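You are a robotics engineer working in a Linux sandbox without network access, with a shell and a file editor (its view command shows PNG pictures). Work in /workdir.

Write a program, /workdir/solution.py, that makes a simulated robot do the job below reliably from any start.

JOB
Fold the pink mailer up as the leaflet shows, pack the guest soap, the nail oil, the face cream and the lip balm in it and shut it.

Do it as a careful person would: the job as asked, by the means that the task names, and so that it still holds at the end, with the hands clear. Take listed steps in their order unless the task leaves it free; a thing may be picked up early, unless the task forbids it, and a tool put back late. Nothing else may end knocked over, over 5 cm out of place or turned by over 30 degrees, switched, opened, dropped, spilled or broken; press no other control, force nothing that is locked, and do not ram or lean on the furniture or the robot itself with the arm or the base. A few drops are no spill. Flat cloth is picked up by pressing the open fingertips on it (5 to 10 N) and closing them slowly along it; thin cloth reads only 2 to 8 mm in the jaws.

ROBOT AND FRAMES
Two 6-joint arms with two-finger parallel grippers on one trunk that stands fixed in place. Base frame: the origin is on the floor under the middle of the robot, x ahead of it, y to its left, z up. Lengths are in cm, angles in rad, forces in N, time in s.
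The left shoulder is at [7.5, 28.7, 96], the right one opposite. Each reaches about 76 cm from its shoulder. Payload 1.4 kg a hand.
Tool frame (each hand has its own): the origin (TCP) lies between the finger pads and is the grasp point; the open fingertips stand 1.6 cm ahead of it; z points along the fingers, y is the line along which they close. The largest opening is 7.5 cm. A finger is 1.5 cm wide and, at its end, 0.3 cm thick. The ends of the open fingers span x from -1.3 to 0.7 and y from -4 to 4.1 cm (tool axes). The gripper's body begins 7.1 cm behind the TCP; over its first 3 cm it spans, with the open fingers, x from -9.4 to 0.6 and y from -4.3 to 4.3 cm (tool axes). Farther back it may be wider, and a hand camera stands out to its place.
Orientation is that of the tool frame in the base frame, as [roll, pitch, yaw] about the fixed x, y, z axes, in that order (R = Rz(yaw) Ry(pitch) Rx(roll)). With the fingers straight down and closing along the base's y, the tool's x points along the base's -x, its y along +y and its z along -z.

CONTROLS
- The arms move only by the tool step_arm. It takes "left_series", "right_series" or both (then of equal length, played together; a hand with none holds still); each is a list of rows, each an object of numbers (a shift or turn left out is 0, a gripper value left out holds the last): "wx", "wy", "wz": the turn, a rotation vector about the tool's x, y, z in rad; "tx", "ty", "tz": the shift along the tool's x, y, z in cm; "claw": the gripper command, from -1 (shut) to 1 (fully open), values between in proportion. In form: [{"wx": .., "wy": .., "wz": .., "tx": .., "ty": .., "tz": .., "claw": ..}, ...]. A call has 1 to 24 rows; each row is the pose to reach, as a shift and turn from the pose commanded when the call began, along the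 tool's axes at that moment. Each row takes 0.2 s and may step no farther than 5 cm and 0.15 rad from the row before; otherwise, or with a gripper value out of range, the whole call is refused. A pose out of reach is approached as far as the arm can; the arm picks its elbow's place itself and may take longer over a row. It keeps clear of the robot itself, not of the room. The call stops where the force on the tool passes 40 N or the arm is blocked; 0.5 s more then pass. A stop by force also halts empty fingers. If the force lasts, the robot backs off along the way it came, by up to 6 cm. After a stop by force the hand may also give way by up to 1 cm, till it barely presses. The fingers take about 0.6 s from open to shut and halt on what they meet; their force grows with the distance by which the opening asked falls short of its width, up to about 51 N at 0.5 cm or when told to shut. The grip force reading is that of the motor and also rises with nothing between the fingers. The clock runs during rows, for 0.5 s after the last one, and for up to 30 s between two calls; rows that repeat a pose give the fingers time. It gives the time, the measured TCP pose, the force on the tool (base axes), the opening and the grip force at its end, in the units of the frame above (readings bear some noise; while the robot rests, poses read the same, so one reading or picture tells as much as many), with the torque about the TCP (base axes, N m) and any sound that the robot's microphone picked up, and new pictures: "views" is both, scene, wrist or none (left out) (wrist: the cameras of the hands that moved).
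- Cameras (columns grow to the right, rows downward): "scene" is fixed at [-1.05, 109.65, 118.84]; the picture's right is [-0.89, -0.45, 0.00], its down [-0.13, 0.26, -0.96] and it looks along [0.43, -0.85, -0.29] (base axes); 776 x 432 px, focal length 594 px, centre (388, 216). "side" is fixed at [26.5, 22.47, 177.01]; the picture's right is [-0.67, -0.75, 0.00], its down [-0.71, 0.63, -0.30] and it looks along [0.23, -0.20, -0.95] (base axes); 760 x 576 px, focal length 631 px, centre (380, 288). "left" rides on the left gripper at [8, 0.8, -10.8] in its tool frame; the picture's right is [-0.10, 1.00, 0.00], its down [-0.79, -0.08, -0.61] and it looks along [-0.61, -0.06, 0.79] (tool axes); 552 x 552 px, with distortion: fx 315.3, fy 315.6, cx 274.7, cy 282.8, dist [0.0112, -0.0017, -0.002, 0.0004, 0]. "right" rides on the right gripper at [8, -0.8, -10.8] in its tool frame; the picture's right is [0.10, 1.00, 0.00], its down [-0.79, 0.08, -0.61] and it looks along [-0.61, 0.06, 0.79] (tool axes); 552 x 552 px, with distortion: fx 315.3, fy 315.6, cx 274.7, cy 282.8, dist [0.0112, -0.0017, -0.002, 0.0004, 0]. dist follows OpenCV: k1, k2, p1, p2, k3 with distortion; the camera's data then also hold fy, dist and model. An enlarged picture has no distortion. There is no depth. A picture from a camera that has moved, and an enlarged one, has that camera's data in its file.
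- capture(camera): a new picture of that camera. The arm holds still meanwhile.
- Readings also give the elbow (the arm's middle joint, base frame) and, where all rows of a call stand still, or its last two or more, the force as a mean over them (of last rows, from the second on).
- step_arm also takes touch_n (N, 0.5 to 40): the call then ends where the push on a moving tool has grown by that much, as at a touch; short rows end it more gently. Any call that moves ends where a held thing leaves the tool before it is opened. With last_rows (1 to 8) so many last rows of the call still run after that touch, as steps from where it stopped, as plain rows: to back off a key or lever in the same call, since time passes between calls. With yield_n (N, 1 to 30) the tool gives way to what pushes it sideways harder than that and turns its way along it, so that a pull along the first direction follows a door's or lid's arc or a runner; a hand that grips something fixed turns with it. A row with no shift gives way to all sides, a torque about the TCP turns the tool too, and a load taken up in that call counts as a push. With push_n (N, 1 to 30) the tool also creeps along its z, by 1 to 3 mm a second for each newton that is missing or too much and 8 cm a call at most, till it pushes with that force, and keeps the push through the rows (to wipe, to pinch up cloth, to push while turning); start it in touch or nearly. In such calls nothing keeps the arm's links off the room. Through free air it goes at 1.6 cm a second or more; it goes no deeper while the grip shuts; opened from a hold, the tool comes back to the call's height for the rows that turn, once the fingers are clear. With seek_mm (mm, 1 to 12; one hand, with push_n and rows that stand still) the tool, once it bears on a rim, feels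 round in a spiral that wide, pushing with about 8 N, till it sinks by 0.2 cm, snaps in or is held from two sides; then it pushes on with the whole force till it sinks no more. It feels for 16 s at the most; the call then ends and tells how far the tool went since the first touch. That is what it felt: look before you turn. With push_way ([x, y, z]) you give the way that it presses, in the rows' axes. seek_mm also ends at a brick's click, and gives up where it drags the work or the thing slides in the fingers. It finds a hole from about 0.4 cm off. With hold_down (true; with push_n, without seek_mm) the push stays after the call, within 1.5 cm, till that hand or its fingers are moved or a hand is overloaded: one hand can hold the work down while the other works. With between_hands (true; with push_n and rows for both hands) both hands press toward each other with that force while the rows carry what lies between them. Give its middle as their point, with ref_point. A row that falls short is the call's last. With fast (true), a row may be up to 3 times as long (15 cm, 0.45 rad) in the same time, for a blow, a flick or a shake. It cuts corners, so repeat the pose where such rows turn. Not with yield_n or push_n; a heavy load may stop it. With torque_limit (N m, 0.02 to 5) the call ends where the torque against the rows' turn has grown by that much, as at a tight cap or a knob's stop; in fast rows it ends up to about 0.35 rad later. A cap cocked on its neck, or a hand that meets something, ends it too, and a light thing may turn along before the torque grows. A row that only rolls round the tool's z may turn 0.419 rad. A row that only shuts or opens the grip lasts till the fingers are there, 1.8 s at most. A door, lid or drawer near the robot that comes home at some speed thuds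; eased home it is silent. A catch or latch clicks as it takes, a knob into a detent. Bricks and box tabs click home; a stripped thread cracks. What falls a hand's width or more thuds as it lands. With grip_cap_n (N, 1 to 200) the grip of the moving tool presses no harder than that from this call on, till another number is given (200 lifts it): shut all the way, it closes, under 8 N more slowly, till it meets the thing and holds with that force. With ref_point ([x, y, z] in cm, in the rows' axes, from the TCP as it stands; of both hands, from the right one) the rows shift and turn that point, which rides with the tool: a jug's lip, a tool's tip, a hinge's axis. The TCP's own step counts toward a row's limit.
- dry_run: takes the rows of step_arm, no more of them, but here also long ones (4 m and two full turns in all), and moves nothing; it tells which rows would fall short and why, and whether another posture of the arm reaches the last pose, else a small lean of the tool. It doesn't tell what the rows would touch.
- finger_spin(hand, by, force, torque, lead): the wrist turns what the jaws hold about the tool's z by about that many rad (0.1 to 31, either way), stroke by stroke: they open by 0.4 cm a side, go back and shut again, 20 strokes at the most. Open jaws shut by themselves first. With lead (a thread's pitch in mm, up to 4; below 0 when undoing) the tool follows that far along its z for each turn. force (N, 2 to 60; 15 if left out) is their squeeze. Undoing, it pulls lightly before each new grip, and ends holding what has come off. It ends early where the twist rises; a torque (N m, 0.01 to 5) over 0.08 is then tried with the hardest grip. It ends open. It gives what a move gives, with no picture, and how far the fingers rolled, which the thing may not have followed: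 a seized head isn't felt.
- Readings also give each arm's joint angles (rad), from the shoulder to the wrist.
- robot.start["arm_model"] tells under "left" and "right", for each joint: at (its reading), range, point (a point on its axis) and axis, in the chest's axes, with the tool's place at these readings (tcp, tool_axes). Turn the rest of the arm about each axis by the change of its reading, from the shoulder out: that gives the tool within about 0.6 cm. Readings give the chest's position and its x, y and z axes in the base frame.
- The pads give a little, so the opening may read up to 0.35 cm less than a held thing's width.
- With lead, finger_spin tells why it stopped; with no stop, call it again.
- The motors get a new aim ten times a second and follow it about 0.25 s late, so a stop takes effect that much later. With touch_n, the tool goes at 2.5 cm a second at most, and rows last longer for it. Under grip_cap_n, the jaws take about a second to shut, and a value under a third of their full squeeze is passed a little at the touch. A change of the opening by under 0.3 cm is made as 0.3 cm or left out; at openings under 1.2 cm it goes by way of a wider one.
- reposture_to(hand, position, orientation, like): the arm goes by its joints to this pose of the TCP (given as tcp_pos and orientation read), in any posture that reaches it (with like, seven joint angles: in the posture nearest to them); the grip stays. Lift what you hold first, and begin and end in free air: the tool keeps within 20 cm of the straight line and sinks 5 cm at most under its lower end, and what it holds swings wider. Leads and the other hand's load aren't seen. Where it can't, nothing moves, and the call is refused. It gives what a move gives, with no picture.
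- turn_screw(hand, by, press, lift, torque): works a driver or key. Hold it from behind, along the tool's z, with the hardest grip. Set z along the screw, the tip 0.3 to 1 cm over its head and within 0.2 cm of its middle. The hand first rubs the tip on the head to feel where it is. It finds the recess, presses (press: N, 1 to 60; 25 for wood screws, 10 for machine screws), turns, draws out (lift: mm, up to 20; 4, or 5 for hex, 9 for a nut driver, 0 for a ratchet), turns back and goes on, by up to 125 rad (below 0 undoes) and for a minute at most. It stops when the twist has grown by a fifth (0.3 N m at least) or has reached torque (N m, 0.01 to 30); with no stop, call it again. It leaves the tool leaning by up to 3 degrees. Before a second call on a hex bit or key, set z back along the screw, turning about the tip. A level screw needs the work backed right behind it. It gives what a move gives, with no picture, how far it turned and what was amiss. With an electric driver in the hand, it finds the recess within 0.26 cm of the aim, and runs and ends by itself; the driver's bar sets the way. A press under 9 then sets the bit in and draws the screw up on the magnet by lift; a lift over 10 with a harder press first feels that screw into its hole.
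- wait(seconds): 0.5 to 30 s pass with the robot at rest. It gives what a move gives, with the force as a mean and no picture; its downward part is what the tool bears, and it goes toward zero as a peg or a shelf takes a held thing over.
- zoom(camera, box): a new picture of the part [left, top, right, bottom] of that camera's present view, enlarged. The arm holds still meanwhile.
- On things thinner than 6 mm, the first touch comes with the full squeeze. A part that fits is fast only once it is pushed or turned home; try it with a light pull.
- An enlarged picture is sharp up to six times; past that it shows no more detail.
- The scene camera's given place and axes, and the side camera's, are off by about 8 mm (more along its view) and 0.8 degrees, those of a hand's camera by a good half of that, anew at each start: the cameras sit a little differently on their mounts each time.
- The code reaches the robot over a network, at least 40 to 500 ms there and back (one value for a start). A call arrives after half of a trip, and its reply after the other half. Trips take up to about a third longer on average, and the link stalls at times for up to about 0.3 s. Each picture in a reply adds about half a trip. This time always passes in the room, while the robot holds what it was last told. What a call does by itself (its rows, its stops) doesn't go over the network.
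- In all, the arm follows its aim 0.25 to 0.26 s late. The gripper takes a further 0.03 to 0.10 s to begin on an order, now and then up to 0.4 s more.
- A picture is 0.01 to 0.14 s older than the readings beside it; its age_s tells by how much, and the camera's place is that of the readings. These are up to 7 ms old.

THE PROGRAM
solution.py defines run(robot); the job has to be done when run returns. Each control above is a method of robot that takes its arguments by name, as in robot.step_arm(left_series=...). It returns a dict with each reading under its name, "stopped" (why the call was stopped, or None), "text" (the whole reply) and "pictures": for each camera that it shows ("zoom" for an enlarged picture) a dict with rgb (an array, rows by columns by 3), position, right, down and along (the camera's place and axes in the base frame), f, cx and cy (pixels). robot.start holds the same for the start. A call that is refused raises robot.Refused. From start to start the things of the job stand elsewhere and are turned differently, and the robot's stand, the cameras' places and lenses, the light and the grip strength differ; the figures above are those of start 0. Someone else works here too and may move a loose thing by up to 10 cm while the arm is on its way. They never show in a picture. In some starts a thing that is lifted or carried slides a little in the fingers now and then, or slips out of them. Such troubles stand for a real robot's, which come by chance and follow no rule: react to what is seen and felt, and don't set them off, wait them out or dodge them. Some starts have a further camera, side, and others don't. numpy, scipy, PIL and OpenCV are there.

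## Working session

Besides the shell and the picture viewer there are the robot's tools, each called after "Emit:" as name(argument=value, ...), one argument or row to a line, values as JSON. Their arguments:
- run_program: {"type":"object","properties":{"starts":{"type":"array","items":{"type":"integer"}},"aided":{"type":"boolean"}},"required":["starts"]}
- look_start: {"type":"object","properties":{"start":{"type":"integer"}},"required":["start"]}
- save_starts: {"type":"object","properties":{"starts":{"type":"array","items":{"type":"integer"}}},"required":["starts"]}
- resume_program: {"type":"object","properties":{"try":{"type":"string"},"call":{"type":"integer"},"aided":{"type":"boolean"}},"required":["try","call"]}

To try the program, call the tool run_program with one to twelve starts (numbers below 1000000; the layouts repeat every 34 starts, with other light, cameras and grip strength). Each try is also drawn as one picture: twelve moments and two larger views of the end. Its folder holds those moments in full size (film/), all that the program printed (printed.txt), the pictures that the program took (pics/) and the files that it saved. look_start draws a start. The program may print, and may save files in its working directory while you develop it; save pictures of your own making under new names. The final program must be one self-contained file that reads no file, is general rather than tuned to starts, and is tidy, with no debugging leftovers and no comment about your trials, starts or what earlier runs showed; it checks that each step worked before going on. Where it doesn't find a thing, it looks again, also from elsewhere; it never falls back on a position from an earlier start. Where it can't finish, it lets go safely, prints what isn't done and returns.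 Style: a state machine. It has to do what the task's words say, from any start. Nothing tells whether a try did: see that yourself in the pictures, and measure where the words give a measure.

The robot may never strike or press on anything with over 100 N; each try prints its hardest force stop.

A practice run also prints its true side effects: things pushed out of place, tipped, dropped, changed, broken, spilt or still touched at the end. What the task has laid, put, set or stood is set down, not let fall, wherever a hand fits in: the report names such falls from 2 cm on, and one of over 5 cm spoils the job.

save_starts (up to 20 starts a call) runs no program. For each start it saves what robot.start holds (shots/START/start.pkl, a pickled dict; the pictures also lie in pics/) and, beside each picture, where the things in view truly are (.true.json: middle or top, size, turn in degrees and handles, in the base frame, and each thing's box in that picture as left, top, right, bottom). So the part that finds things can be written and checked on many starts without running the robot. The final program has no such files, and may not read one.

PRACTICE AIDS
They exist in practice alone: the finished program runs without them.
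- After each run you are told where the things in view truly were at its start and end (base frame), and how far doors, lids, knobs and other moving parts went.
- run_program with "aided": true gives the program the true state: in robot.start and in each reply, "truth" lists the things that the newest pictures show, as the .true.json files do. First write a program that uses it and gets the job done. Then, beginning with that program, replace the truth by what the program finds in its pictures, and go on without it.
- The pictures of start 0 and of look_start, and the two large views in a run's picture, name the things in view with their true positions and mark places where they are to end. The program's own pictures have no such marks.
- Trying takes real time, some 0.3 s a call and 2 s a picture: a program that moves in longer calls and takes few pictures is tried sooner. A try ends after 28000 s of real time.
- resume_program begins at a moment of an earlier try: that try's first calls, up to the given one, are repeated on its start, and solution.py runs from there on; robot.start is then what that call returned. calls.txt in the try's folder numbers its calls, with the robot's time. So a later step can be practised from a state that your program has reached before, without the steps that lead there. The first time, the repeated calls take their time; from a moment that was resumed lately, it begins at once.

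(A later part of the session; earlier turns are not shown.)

```bash
cd /workdir && ls && wc -l src/*.py dev/*.py && cat dev/f8.py
```

```text
dev
lg.sh
mk.sh
pics
rs.sh
runs
shots
solution.py
src
start0
   209 src/a_base.py
   161 src/b_box.py
   272 src/c_vision.py
   119 src/d_room.py
   200 src/e_rig.py
   428 src/f_strokes.py
   139 src/g_plan.py
   226 src/h_bench.py
    35 dev/armfit.py
    24 dev/armfit2.py
    25 dev/box.py
    19 dev/cam.py
    12 dev/ck.py
    58 dev/dbg.py
    69 dev/devc.py
    16 dev/e1.py
    12 dev/e2.py
    17 dev/e3.py
    23 dev/e4.py
    25 dev/e5.py
    27 dev/e6.py
    17 dev/e7.py
    32 dev/e8.py
    15 dev/ed.py
    51 dev/f1.py
     5 dev/f2.py
    24 dev/f3.py
    18 dev/f4.py
    29 dev/f5.py
    27 dev/f6.py
    10 dev/f7.py
     4 dev/f8.py
    28 dev/f9.py
    26 dev/fake.py
    15 dev/g1.py
    20 dev/g2.py
    13 dev/head.py
    30 dev/kin.py
    28 dev/m.py
    18 dev/off.py
    97 dev/pnp.py
    15 dev/r.py
    12 dev/sheet.py
    15 dev/t0.py
     6 dev/t1.py
     6 dev/t2.py
     8 dev/t3.py
    13 dev/tool_starts.py
    10 dev/tw.py
   131 dev/twin.py
    68 dev/x.py
    16 dev/zs.py
  2923 total
def main(robot):
    b=restore(robot,CK)
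    for s in ((pressing_ridge,'left'),(rolling_side,'left'),(pressing_ridge,'left')):
        log('--',s[0].__name__,s[1:]); b.perform(*s); b.let_go(); b.look(n=1)
```

```bash
cd /workdir && cat src/f_strokes.py
```

```text
# ---------------------------------------------------------------- strokes

CURLED = 60  # degrees at the top and inner creases from which on a side flap is taken by its outer wall


def hand_pose(at, heading=0, lean=0, pitch=0, twist=0, outer=0):
    """The tool poses that put the fingertips at a point; angles are in degrees.

    The heading (from v) tells which way is outward. The hand leans that way, pitches in the plane of its
    fingers and twists about its own axis. The point lies `outer` cm outward of the middle between the tips.
    """
    corner = 0.6 * np.abs(np.sin(pitch * DEG))
    return (shift(*np.transpose(at)) @ turn(EZ, heading * DEG) @ turn(EX, -lean * DEG) @ shift(0, -outer, corner)
            @ turn(EY, pitch * DEG) @ shift(z=TIP) @ turn(EZ, twist * DEG) @ DOWN)


def spot(u, v, z):
    return np.column_stack(np.broadcast_arrays(u, v, z))


def steps(first, last, most):
    """Evenly spaced values after the first, up to the last."""
    return np.linspace(first, last, int(np.ceil(abs(last - first) / most)) + 1)[1:]


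def heading_of(direction):
    return np.arctan2(-direction[0], direction[1]) / DEG


def rest_angle(angle, dwell=0.0):
    """Where a crease springs back to after it was held at an angle for so long."""
    return (0.66 - 0.12 * np.exp(-dwell / 7)) * (angle - 12)


def effort(rest, angle):
    """The share of its full moment with which a crease that rests at one angle resists being held at another."""
    return np.clip((angle - rest) / (12 + 0.6 * rest), -1, 1)


def side_parts(side):
    return [name for name in NAMES if side in name and 'wing' not in name]


def card_gaps(mailer, poses, openings, touched=(), behind=0.0):
    """How far hands stay from the card, but for fingertips on the touched panels; gaps near the tips count for more."""
    back, radii = BEHIND_TIP[:len(HAND_BALLS)], HAND_BALLS[:, 3]
    balls = hand_balls(mailer.pose @ poses, openings)
    distance = np.minimum(mailer.distance(balls, [name for name in NAMES if name not in touched]),
                          np.where(back > behind, mailer.distance(balls, touched), np.inf))
    return ((distance - radii) * np.clip(7 / back, 1, 3)).min(-1)


@dataclasses.dataclass
class Key:
    """A moment of a stroke: the mailer's shape, and pose, opening and push for each of the stroke's ways."""
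    shape: Mailer
    pose: np.ndarray = None
    opening: np.ndarray = 0.0
    force: np.ndarray = 0.0
    touched: tuple = ()
    behind: float = 4.5
    pace: float = 1.0
    dwell: float = 0.0
    held: bool = True
    steered: bool = False


class Stroke:
    """Many ways for a hand to make one stroke on the mailer, while the other hand may hold it down."""

    def __init__(self, mailer, random, count, **first):
        self.mailer, self.random, self.count = mailer, random, count
        self.holding = lambda: holding_down(self, (-11, -21), (22, 21))
        self.latest, self.keys, self.pause = Key(mailer, **first), [], None
        self.gaps, self.costs = np.full(count, 9.0), np.zeros(count)

    def between(self, low, high):
        return self.random.uniform(low, high, self.count)

    def either(self, *values):
        return self.random.choice(values, self.count)

    def add(self, **changes):
        key = self.latest = dataclasses.replace(self.latest, **{'dwell': 0.0, **changes})
        key.opening, key.force = np.broadcast_to(key.opening, self.count), np.broadcast_to(key.force, (self.count, 3))
        self.keys.append(key)
        if changes.keys() & {'shape', 'pose', 'opening'}:
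            self.keep_clear(key.shape)

    def hold_during(self, work, force):
        """The hand presses down, and pauses while the other one works."""
        self.add(force=self.latest.force * [1, 1, 0] - force * EZ, pace=1.3)
        self.pause = len(self.keys) - 1
        for key in work[::-2]:
            if key.held:
                self.keep_clear(key.shape)

    def keep_clear(self, shape):
        key, clear = self.latest, self.gaps > 0
        gaps = card_gaps(shape, key.pose[clear], key.opening[clear], key.touched, key.behind)
        self.gaps[clear] = np.minimum(self.gaps[clear], gaps)

    def leg(self, way, k):
        """The poses, openings and forces of the rows that lead to key k."""
        last, key = self.keys[k - 1:k + 1]
        begin, end = last.pose[way] @ shift(z=TIP), key.pose[way] @ shift(z=TIP)
        move = as_six(inv(begin) @ end)
        size = max(np.linalg.norm(move[:3]), np.linalg.norm(move[3:]) / 0.1, abs(key.opening[way] - last.opening[way]) / 1.2,
                   np.linalg.norm(key.force[way] - last.force[way]) / 2.5, 0.01)
        count = [np.ceil(size / key.pace)]
        return (np.array([begin @ nudge(six) @ shift(z=-TIP) for six in subdivided([0 * move, move], count)]),
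                subdivided([last.opening[way], key.opening[way]], count), subdivided([last.force[way], key.force[way]], count))


def holding_down(work, low, high):
    """Both fingertips press on card between two corners that stays flat while the other hand works."""
    flat = np.flatnonzero(np.all([key.shape.frames()[:, 2, 2] > np.cos(8 * DEG) for key in work.keys if key.held], 0))
    ways = work.random.uniform([*low, -180, -56, 2], [*high, 180, 30, 7], (80000, 5))
    for x, y in itertools.product((-1, 1), (-1j, 1j)):
        corner = ways[:, :2] @ [1, 1j] + (x + y * (ways[:, 4] / 2 + 0.7)) * np.exp(1j * ways[:, 2] * DEG)
        ways = ways[np.isin(panel_at(np.c_[corner.real, corner.imag]), flat)]
    u, v, heading, pitch, opening = ways[:10000].T
    stroke = Stroke(work.mailer, work.random, len(u), touched=np.array(NAMES)[flat], behind=6, opening=opening, pace=0.7)
    stroke.costs += np.maximum(np.maximum(np.abs(u) - HALF_DEPTH, np.abs(v) - HALF_WIDTH), 0) / 80
    for height in (3, 0):
        stroke.add(pose=hand_pose(spot(u, v, CARD + height), heading, 0, pitch))
    stroke.hold_during(work.keys, 19)
    stroke.add(force=0.0)
    stroke.add(pose=stroke.keys[0].pose)
    return stroke


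class Hook(Stroke):
    """The pad of the outer finger catches the edge of a panel and takes it along as a level crease folds."""

    def aim(self, crease, panel, edge, leans, pitches=(-50, 50), lying='base'):
        self.crease, self.panel, self.edge, self.lying = crease, panel, edge, lying
        self.away = np.cross(EZ, CREASE_AXIS[NAMES.index(panel)])
        self.lean, self.pitch, self.twist = self.between(*leans), self.between(*pitches), self.either(0, 180)
        self.costs += np.abs(self.pitch) / pitches[1] / 3

    def move(self, angle, depth, push=0.0, squeeze=None, down=0.0, gap=0.0, raised=0.0, **changes):
        """The edge lies so deep on the pad, which pushes across the card, squeezes along it and presses down."""
        shape = self.mailer.changed({self.crease: angle}, lying=self.lying)
        opening = np.interp(angle, [15, 50], [WIDE, 2.5])
        frame = shape.frame(self.panel)
        along, normal = frame[:3, :3] @ self.away, frame[:3, 2]
        rise = np.arctan2(along[2], along @ self.away)
        slope = np.maximum((90 - self.lean) * DEG, rise)[:, None]
        tip = (apply(frame, self.edge) - depth * (np.cos(slope) * self.away + np.sin(slope) * EZ)
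               - CARD / 2 * normal + gap * self.away + raised * EZ)
        lever = ((self.edge - CREASE_AT[NAMES.index(self.crease)]) @ self.away)[:, None] - depth * (slope == rise)
        push = push * CREASE_MOMENT[self.crease] / lever
        if squeeze is None:
            squeeze = push * np.tan(np.maximum(slope - rise + np.interp(angle, [60, 90, 125, 150], [-15, 15, 25, 15]) * DEG, 0))
        self.add(shape=shape, pose=hand_pose(tip, heading_of(self.away), self.lean, self.pitch, self.twist, opening / 2),
                 opening=opening, force=push * normal - squeeze * along - down * EZ, **changes)

    def fold(self, angle, depth, dwell):
        """Folds the crease to an angle, and goes back with it till it is at rest."""
        start = self.mailer[self.crease]
        rest = max(rest_angle(angle, dwell), start)
        self.move(start, depth, gap=depth, raised=depth + 2)
        self.move(start, depth, gap=depth)
        for now in np.r_[start, steps(start, angle, 17)]:
            self.move(now, depth, effort(start, now), pace=0.9, dwell=dwell * (now == angle), steered=now > start)
        for now in steps(angle, rest, 25):
            self.move(now, depth, effort(rest, now), pace=1.0, steered=False)
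        self.move(rest, depth, gap=2.0)
        self.move(rest, depth, gap=2.5, raised=depth + 2.5, pace=1.5)
        return self


def front_edge(stroke):
    return spot(-11.43, stroke.between(2.8, 7.3) * stroke.either(-1, 1), 0)


def turning_page(mailer, random):
    """With the lid held down, the front is lifted like a page, which breaks the back crease.

    The fingers then take the front wall and set it down upright, which breaks its crease too.
    """
    stroke = Hook(mailer, random, 1200, touched=('front', 'base'))
    stroke.aim('back', 'front', front_edge(stroke), (6, 12), (-35, 35), 'back')
    stroke.holding = lambda: holding_down(stroke, (8, -12), (14, 12))

    def grip(back, front, opening=0.0, outer=0.0, lying='back', **changes):
        shape = mailer.changed({'back': back, 'front': front}, lying=lying)
        pose = hand_pose(stroke.edge + 2.8 * EX, heading_of(-EX), 90, stroke.pitch, stroke.twist, outer)
        stroke.add(shape=shape, pose=shape.frame('front') @ pose, opening=opening, **changes)

    start = max(mailer['back'], 9)
    if mailer['back'] < 7:
        stroke.move(0, 0, gap=0.35, raised=2.5)
        stroke.move(0, 0, gap=0.35, pace=0.7)
        stroke.move(0, 0, gap=0.35, down=2.5)
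        stroke.move(0, 0, squeeze=2.5, down=2.5, pace=0.4)
        stroke.move(0, 0, squeeze=7, down=5.5, pace=0.8, dwell=0.1)
        stroke.move(0, 0, squeeze=7, pace=1.5)
        stroke.move(12, 0, 1, squeeze=7)
        stroke.move(32, 0, 1, squeeze=6.5, dwell=0.1)
        stroke.move(12, 0, squeeze=1)
        stroke.move(12, 0, gap=1.2)
    else:
        stroke.move(start, 2, gap=1.5, raised=4.5)
    stroke.move(start, 2, gap=1.2, pace=0.8)
    stroke.move(start, 2, squeeze=1.5)
    for now in steps(start, 62, 15):
        stroke.move(now, 2, effort(start, now), dwell=0.1 * (now == 62))
    grip(78, 0, 2.5, 1.1, behind=6, force=[2, 0, 0])
    grip(78, 0, dwell=5)
    grip(58, 30, force=0.0)
    grip(35, 55)
    grip(0, 90, held=False)
    grip(35, 110, lying='base', dwell=6)
    grip(35, 80, lying='base')
    stroke.add(shape=mailer.changed({'back': 35, 'front': 60}), opening=4.5)
    stroke.add(pose=stroke.latest.pose @ shift(z=-5))
    return stroke


def raising_front(mailer, random, angle, dwell):
    stroke = Hook(mailer, random, 600, touched=('front',))
    stroke.aim('front', 'front', front_edge(stroke), (45 - min(mailer['front'], 60), 30))
    return stroke.fold(angle, 1.2, dwell)


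def raising_back(mailer, random, angle, dwell):
    """The back wall is folded by way of a wing of the lid, whose creases are still stiff; one wing is kept flat."""
    stroke = Hook(mailer, random, 3000, touched=('left wing', 'right wing'))
    share = stroke.between(0.45, 0.7)
    sides = [s for side, s in SIDE.items() if mailer[f'{side} wing'] > mailer[f'{OTHER[side]} wing'] - 7 or mailer.rolled(side)]
    edge = spot(21.65 - 1.72 * share, stroke.either(*sides) * (8.2 + 4.87 * share), 0)
    stroke.aim('back', 'lid', edge, (25 - min(mailer['back'], 60), 45))
    return stroke.fold(angle, 2.4, dwell)


class Pinch(Stroke):
    """The fingers take a panel by its faces and move with it."""

    def take(self, panel, at, away, pitches, depth, opening=3.5):
        self.panel, self.away, self.depth = panel, away, depth
        self.pitch = self.between(*pitches)
        self.grip = hand_pose(at - depth * away, heading_of(away), 90, self.pitch, self.either(0, 180))
        self.move(self.mailer, depth + 2.5, opening=opening, touched=(panel,), behind=depth + 3)
        self.move(self.mailer)
        self.add(opening=0.0, dwell=0.4)

    def move(self, shape, drawn=0.0, **changes):
        self.add(shape=shape, pose=shape.frame(self.panel) @ shift(*drawn * self.away) @ self.grip, **changes)

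    def leave(self):
        self.add(opening=self.keys[0].opening, force=0.0, dwell=0.2, pace=1.0)
        self.move(self.latest.shape, self.depth + 2.5)
        return self


def taking_front(mailer, random, count=100):
    stroke = Pinch(mailer, random, count, held=False)
    stroke.take('front', spot(-11.43, stroke.between(-7, 7), 0), -EX, (-50, 50), 2.8)
    stroke.costs += np.abs(stroke.pitch) / 150
    return stroke


def tilting(mailer, random, side, angle):
    """The mailer is tilted onto a side flap, which the table so bends up."""
    stroke, name = taking_front(mailer, random, 500), f'{side} outer'
    rest = rest_angle(angle, 5)
    for now in np.r_[steps(0, angle, 15), steps(angle, 0, 15)]:
        stroke.move(mailer.changed({name: now}, lying=name), dwell=5 * (now == angle))
    stroke.latest.shape = mailer.changed({name: rest})
    return stroke.leave()


def folding_ear(mailer, random, name, angle, dwell):
    return pushing(mailer, random, name, 4.2, (6.8, 7.7) if 'back' in name else (-7.7, -6.8), angle, dwell)


def pushing(mailer, random, name, radius, along, angle, dwell):
    """The tip of the shut fingers pushes a panel to an angle and lets it spring back."""
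    stroke = Stroke(mailer, random, 30000, touched=(name,), behind=1.5)
    along, start = stroke.between(*along), mailer[name]
    way = np.sign(angle - start)
    rest = max(rest_angle(angle, dwell), start) if way > 0 else start
    first = np.array([stroke.between(-80, 80), stroke.between(-80, 80), stroke.between(-180, 180)])
    change = random.normal(0, abs(angle - start) / 4, first.shape)
    stroke.costs += np.linalg.norm(change, axis=0) / 400

    def move(now, push=0.0, gap=0.0, drawn=0.0, **changes):
        lean, pitch, twist = first + change * (now - start) / (angle - start)
        pose = turn(EX, -lean * DEG) @ turn(EY, pitch * DEG) @ turn(EZ, twist * DEG)
        middle = mailer.by_crease(name, along, radius, now, -CARD / 2)
        normal = (mailer.by_crease(name, along, radius, now, way - CARD / 2) - middle)[0]
        offset = gap + CARD / 2 + np.abs(normal @ pose[:, :3, :3]) @ [0.6, 0.3, 0]
        stroke.add(shape=mailer.changed({name: now}), **changes,
                   force=-normal * abs(push) * CREASE_MOMENT[name] / radius,
                   pose=shift(*(middle + np.outer(offset, normal)).T) @ pose @ shift(z=TIP + drawn) @ DOWN)

    move(start, gap=1.2, drawn=5)
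    move(start, gap=1.2)
    for now in np.r_[start, steps(start, angle, 20)]:
        move(now, effort(start, now), pace=0.6, dwell=dwell * (now == angle))
    for now in steps(angle, rest, 25):
        move(now, effort(rest, now), pace=0.7)
    move(rest, gap=1.2)
    move(rest, gap=1.2, drawn=5, pace=1.2)
    return stroke


def drawing_up(stroke, side, force):
    """The fingers take an ear of the back wall and draw that wall upright."""
    shape, s, ear = stroke.latest.shape, SIDE[side], f'{side} back ear'
    upright = shape.changed({'back': 92, ear: 90})
    grip = hand_pose((1.8, 9 * s, 2.6), heading_of(s * EY), 0, -s * stroke.between(30, 55), stroke.either(0, 180))
    first = shape.frame(ear) @ inv(upright.frame(ear)) @ grip
    stroke.add(pose=shift(z=3.5) @ first, opening=3.0, touched=side_parts(side), behind=7.5)
    stroke.add(pose=first)
    stroke.add(opening=0.0, pace=0.6)
    stroke.add(shape=upright, pose=grip, force=-force * np.array([0.5, 0, 0.86]), dwell=1)
    return stroke


def releasing(stroke, height):
    stroke.add(force=0.0)
    stroke.add(opening=3.5, pace=1.0)
    stroke.add(pose=shift(z=height) @ stroke.latest.pose, pace=1.4)
    return stroke


def righting(mailer, random, side):
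    return releasing(drawing_up(Stroke(mailer, random, 300), side, 9), 5.5)


def holding_front(work):
    """The fingers hold the front wall upright and press it on the table."""
    stroke = taking_front(work.mailer, work.random, 1500)
    stroke.move(work.mailer.changed({'front': 92}), force=-3 * EZ)
    stroke.hold_during(work.keys, 15)
    stroke.add(force=0.0)
    return stroke.leave()


class Roll(Stroke):
    """A hand works on a side flap. Points and forces are complex numbers: outward is real, upward imaginary."""

    def aim(self, side, pitches):
        self.sign, self.names = SIDE[side], [f'{side} {part}' for part in FLAP]
        self.start = np.array([self.mailer[name] for name in self.names])
        self.u, self.pitch, self.twist = self.between(-1, 1.5), -self.sign * self.between(*pitches), self.either(0, 180)
        self.latest.shape = self.mailer.changed({'front': 90})
        self.holding = lambda: holding_front(self)

    def shaped(self, angles):
        return self.mailer.changed({'front': 90, 'back': max(self.mailer['back'], 85), **dict(zip(self.names, angles))})

    def point(self, angles, v):
        """The place of a point on the flap's outer face."""
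        at = self.shaped(angles).frame(self.names[2 * (v > 15.5)]) @ [0, self.sign * v, -CARD / 2, 1]
        return complex(self.sign * at[1], at[2])

    def move(self, angles, tip, lean=0.0, opening=0.0, force=0j, finger=-1, **changes):
        """Puts the tip of the inner (-1) or the outer (1) finger at a point."""
        pose = hand_pose(spot(self.u, self.sign * tip.real, tip.imag), heading_of(self.sign * EY), lean, self.pitch, self.twist, finger * opening / 2)
        self.add(shape=self.shaped(angles), pose=pose, opening=opening, force=[0, self.sign * force.real, force.imag], **changes)

    def push(self, angles, force, opening, slant=0.0, offset=0j, **changes):
        """The inner finger pushes on the flap near its edge."""
        rise = sum(angles)
        lean = slant * np.interp(rise, [100, 220], [1, 0])
        tip = self.point(angles, 21.37) + offset - np.exp(1j * np.maximum(90 - lean, rise) * DEG) * (1.3 + 1j * np.interp(rise, [150, 190], [0.3, 0]))
        self.move(angles, tip, lean, opening, 1j * force * np.exp(1j * rise * DEG), **changes)


def rolling_side(mailer, random, side):
    """A side flap is pushed up and over the ears, and the fingers close on the double wall and hold it."""
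    stroke = Roll(mailer, random, 2000)
    stroke.aim(side, (5, 45))
    start, slant = stroke.start, stroke.between(15, 40)
    if sum(start[1:]) < CURLED:
        if not mailer.rolled(OTHER[side]):
            releasing(drawing_up(stroke, side, 4), 4.5)
        stroke.push(start, 0, 0, slant, -3 + 4j, touched=stroke.names, behind=4.5, pace=1.6)
        stroke.push(start, 0, 0, slant, 2.5 + 4j)
        stroke.push(start, 0, 0, slant, 2.0, pace=1.0)
        for now in np.r_[start[0], steps(start[0], 90, 15)]:
            stroke.push((now, *start[1:] + 5 * (now > start[0])), 0.8, np.interp(now, [45, 90], [0, 5]), slant, pace=0.8)
        for angles, force in (((91, 22, 8), 1.6), ((91, 45, 12), 1.8), ((90, 70, 16), 2.0), ((89, 88, 24), 2.0)):
            if sum(angles) > 90 + sum(start[1:]):
                stroke.push(angles, force, 7.0, slant, pace=0.7, steered=True)
    else:
        stroke.move(start, stroke.point(start, 13.3) + 3 + 7j, slant, WIDE, finger=1, touched=side_parts(side), behind=5)
        for now, offset, force in ((start[0], 3, 0), (start[0], 1, 0), (75, 0.3, -1.2), (90, 0, -2.2)):
            stroke.move((now, *start[1:]), stroke.point((now, *start[1:]), 13.3) + offset, slant, WIDE, force, 1, pace=0.8)
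        stroke.move((90, 50, 66), 5.0 + 4.9j, 15, 4.7, -2.5)
    for angles, force in (((90, 75, 52), -1.5 - 2j), ((90, 78, 66), -3 - 1.5j), ((90, 76, 85), -4), ((90, 72, 100), -4)):
        tip = stroke.point(angles, 20)
        stroke.move(angles, tip, 0, 9.5 - tip.real, force, touched=side_parts(side), steered=False, pace=0.5)
    stroke.move((90, 70, 110), 8.6 + 1.9j, 0, 0.78, dwell=1.5)
    stroke.hold_during([], 14)
    stroke.add(force=0.0)
    for opening, tip in ((1.6, 9.8 + 1.9j), (7.0, 9.9 + 1.9j), (7.0, 9.9 + 5j), (7.0, 12 + 10j)):
        stroke.move((90, 80, 100), tip, 0, opening, finger=1, pace=1.0)
    return stroke


def pressing_ridge(mailer, random, side):
    """The pad of the inner finger presses the top of a side down; the outer finger stands that side up if it has sprung open."""
    stroke = Roll(mailer, random, 2000, touched=side_parts(side), behind=5, pace=0.8)
    stroke.aim(side, (-20, 45))
    start, lean = stroke.start, stroke.between(57, 67)
    stroke.costs += np.abs(lean - 63) / 30
    upright, tip = (90, *start[1:]), 8.9 + 6.4j - 1.4 * np.exp(1j * (90 - lean) * DEG)
    if mailer.rolled(side):
        for height in (3, 0.6):
            stroke.move(start, tip + height * 1j, lean, 5.2)
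    else:
        for now, offset, force in ((start[0], 5 + 3j, 0), (start[0], 1.2, 0), (72, 0.2, -2), (90, 0, -4)):
            stroke.move((now, *start[1:]), stroke.point((now, *start[1:]), 12) + offset, lean, WIDE, force, 1)
        stroke.move(upright, tip, lean, 3.6, -4 - 1j)
        stroke.move(upright, tip, lean, 3.6, -4 - 12j, dwell=0.1)
    stroke.move((90, 90, min(start[2], 90)), tip - 0.4 - 0.5j, lean, 5.2, -3 - 21j, dwell=2.5, pace=0.3)
    stroke.move(upright, tip, lean, 5.2, pace=1.0)
    stroke.move(start, tip + 3 + 3j, lean, WIDE)
    stroke.move(start, tip + 8 + 7j, lean, WIDE, pace=1.4)
    return stroke
```

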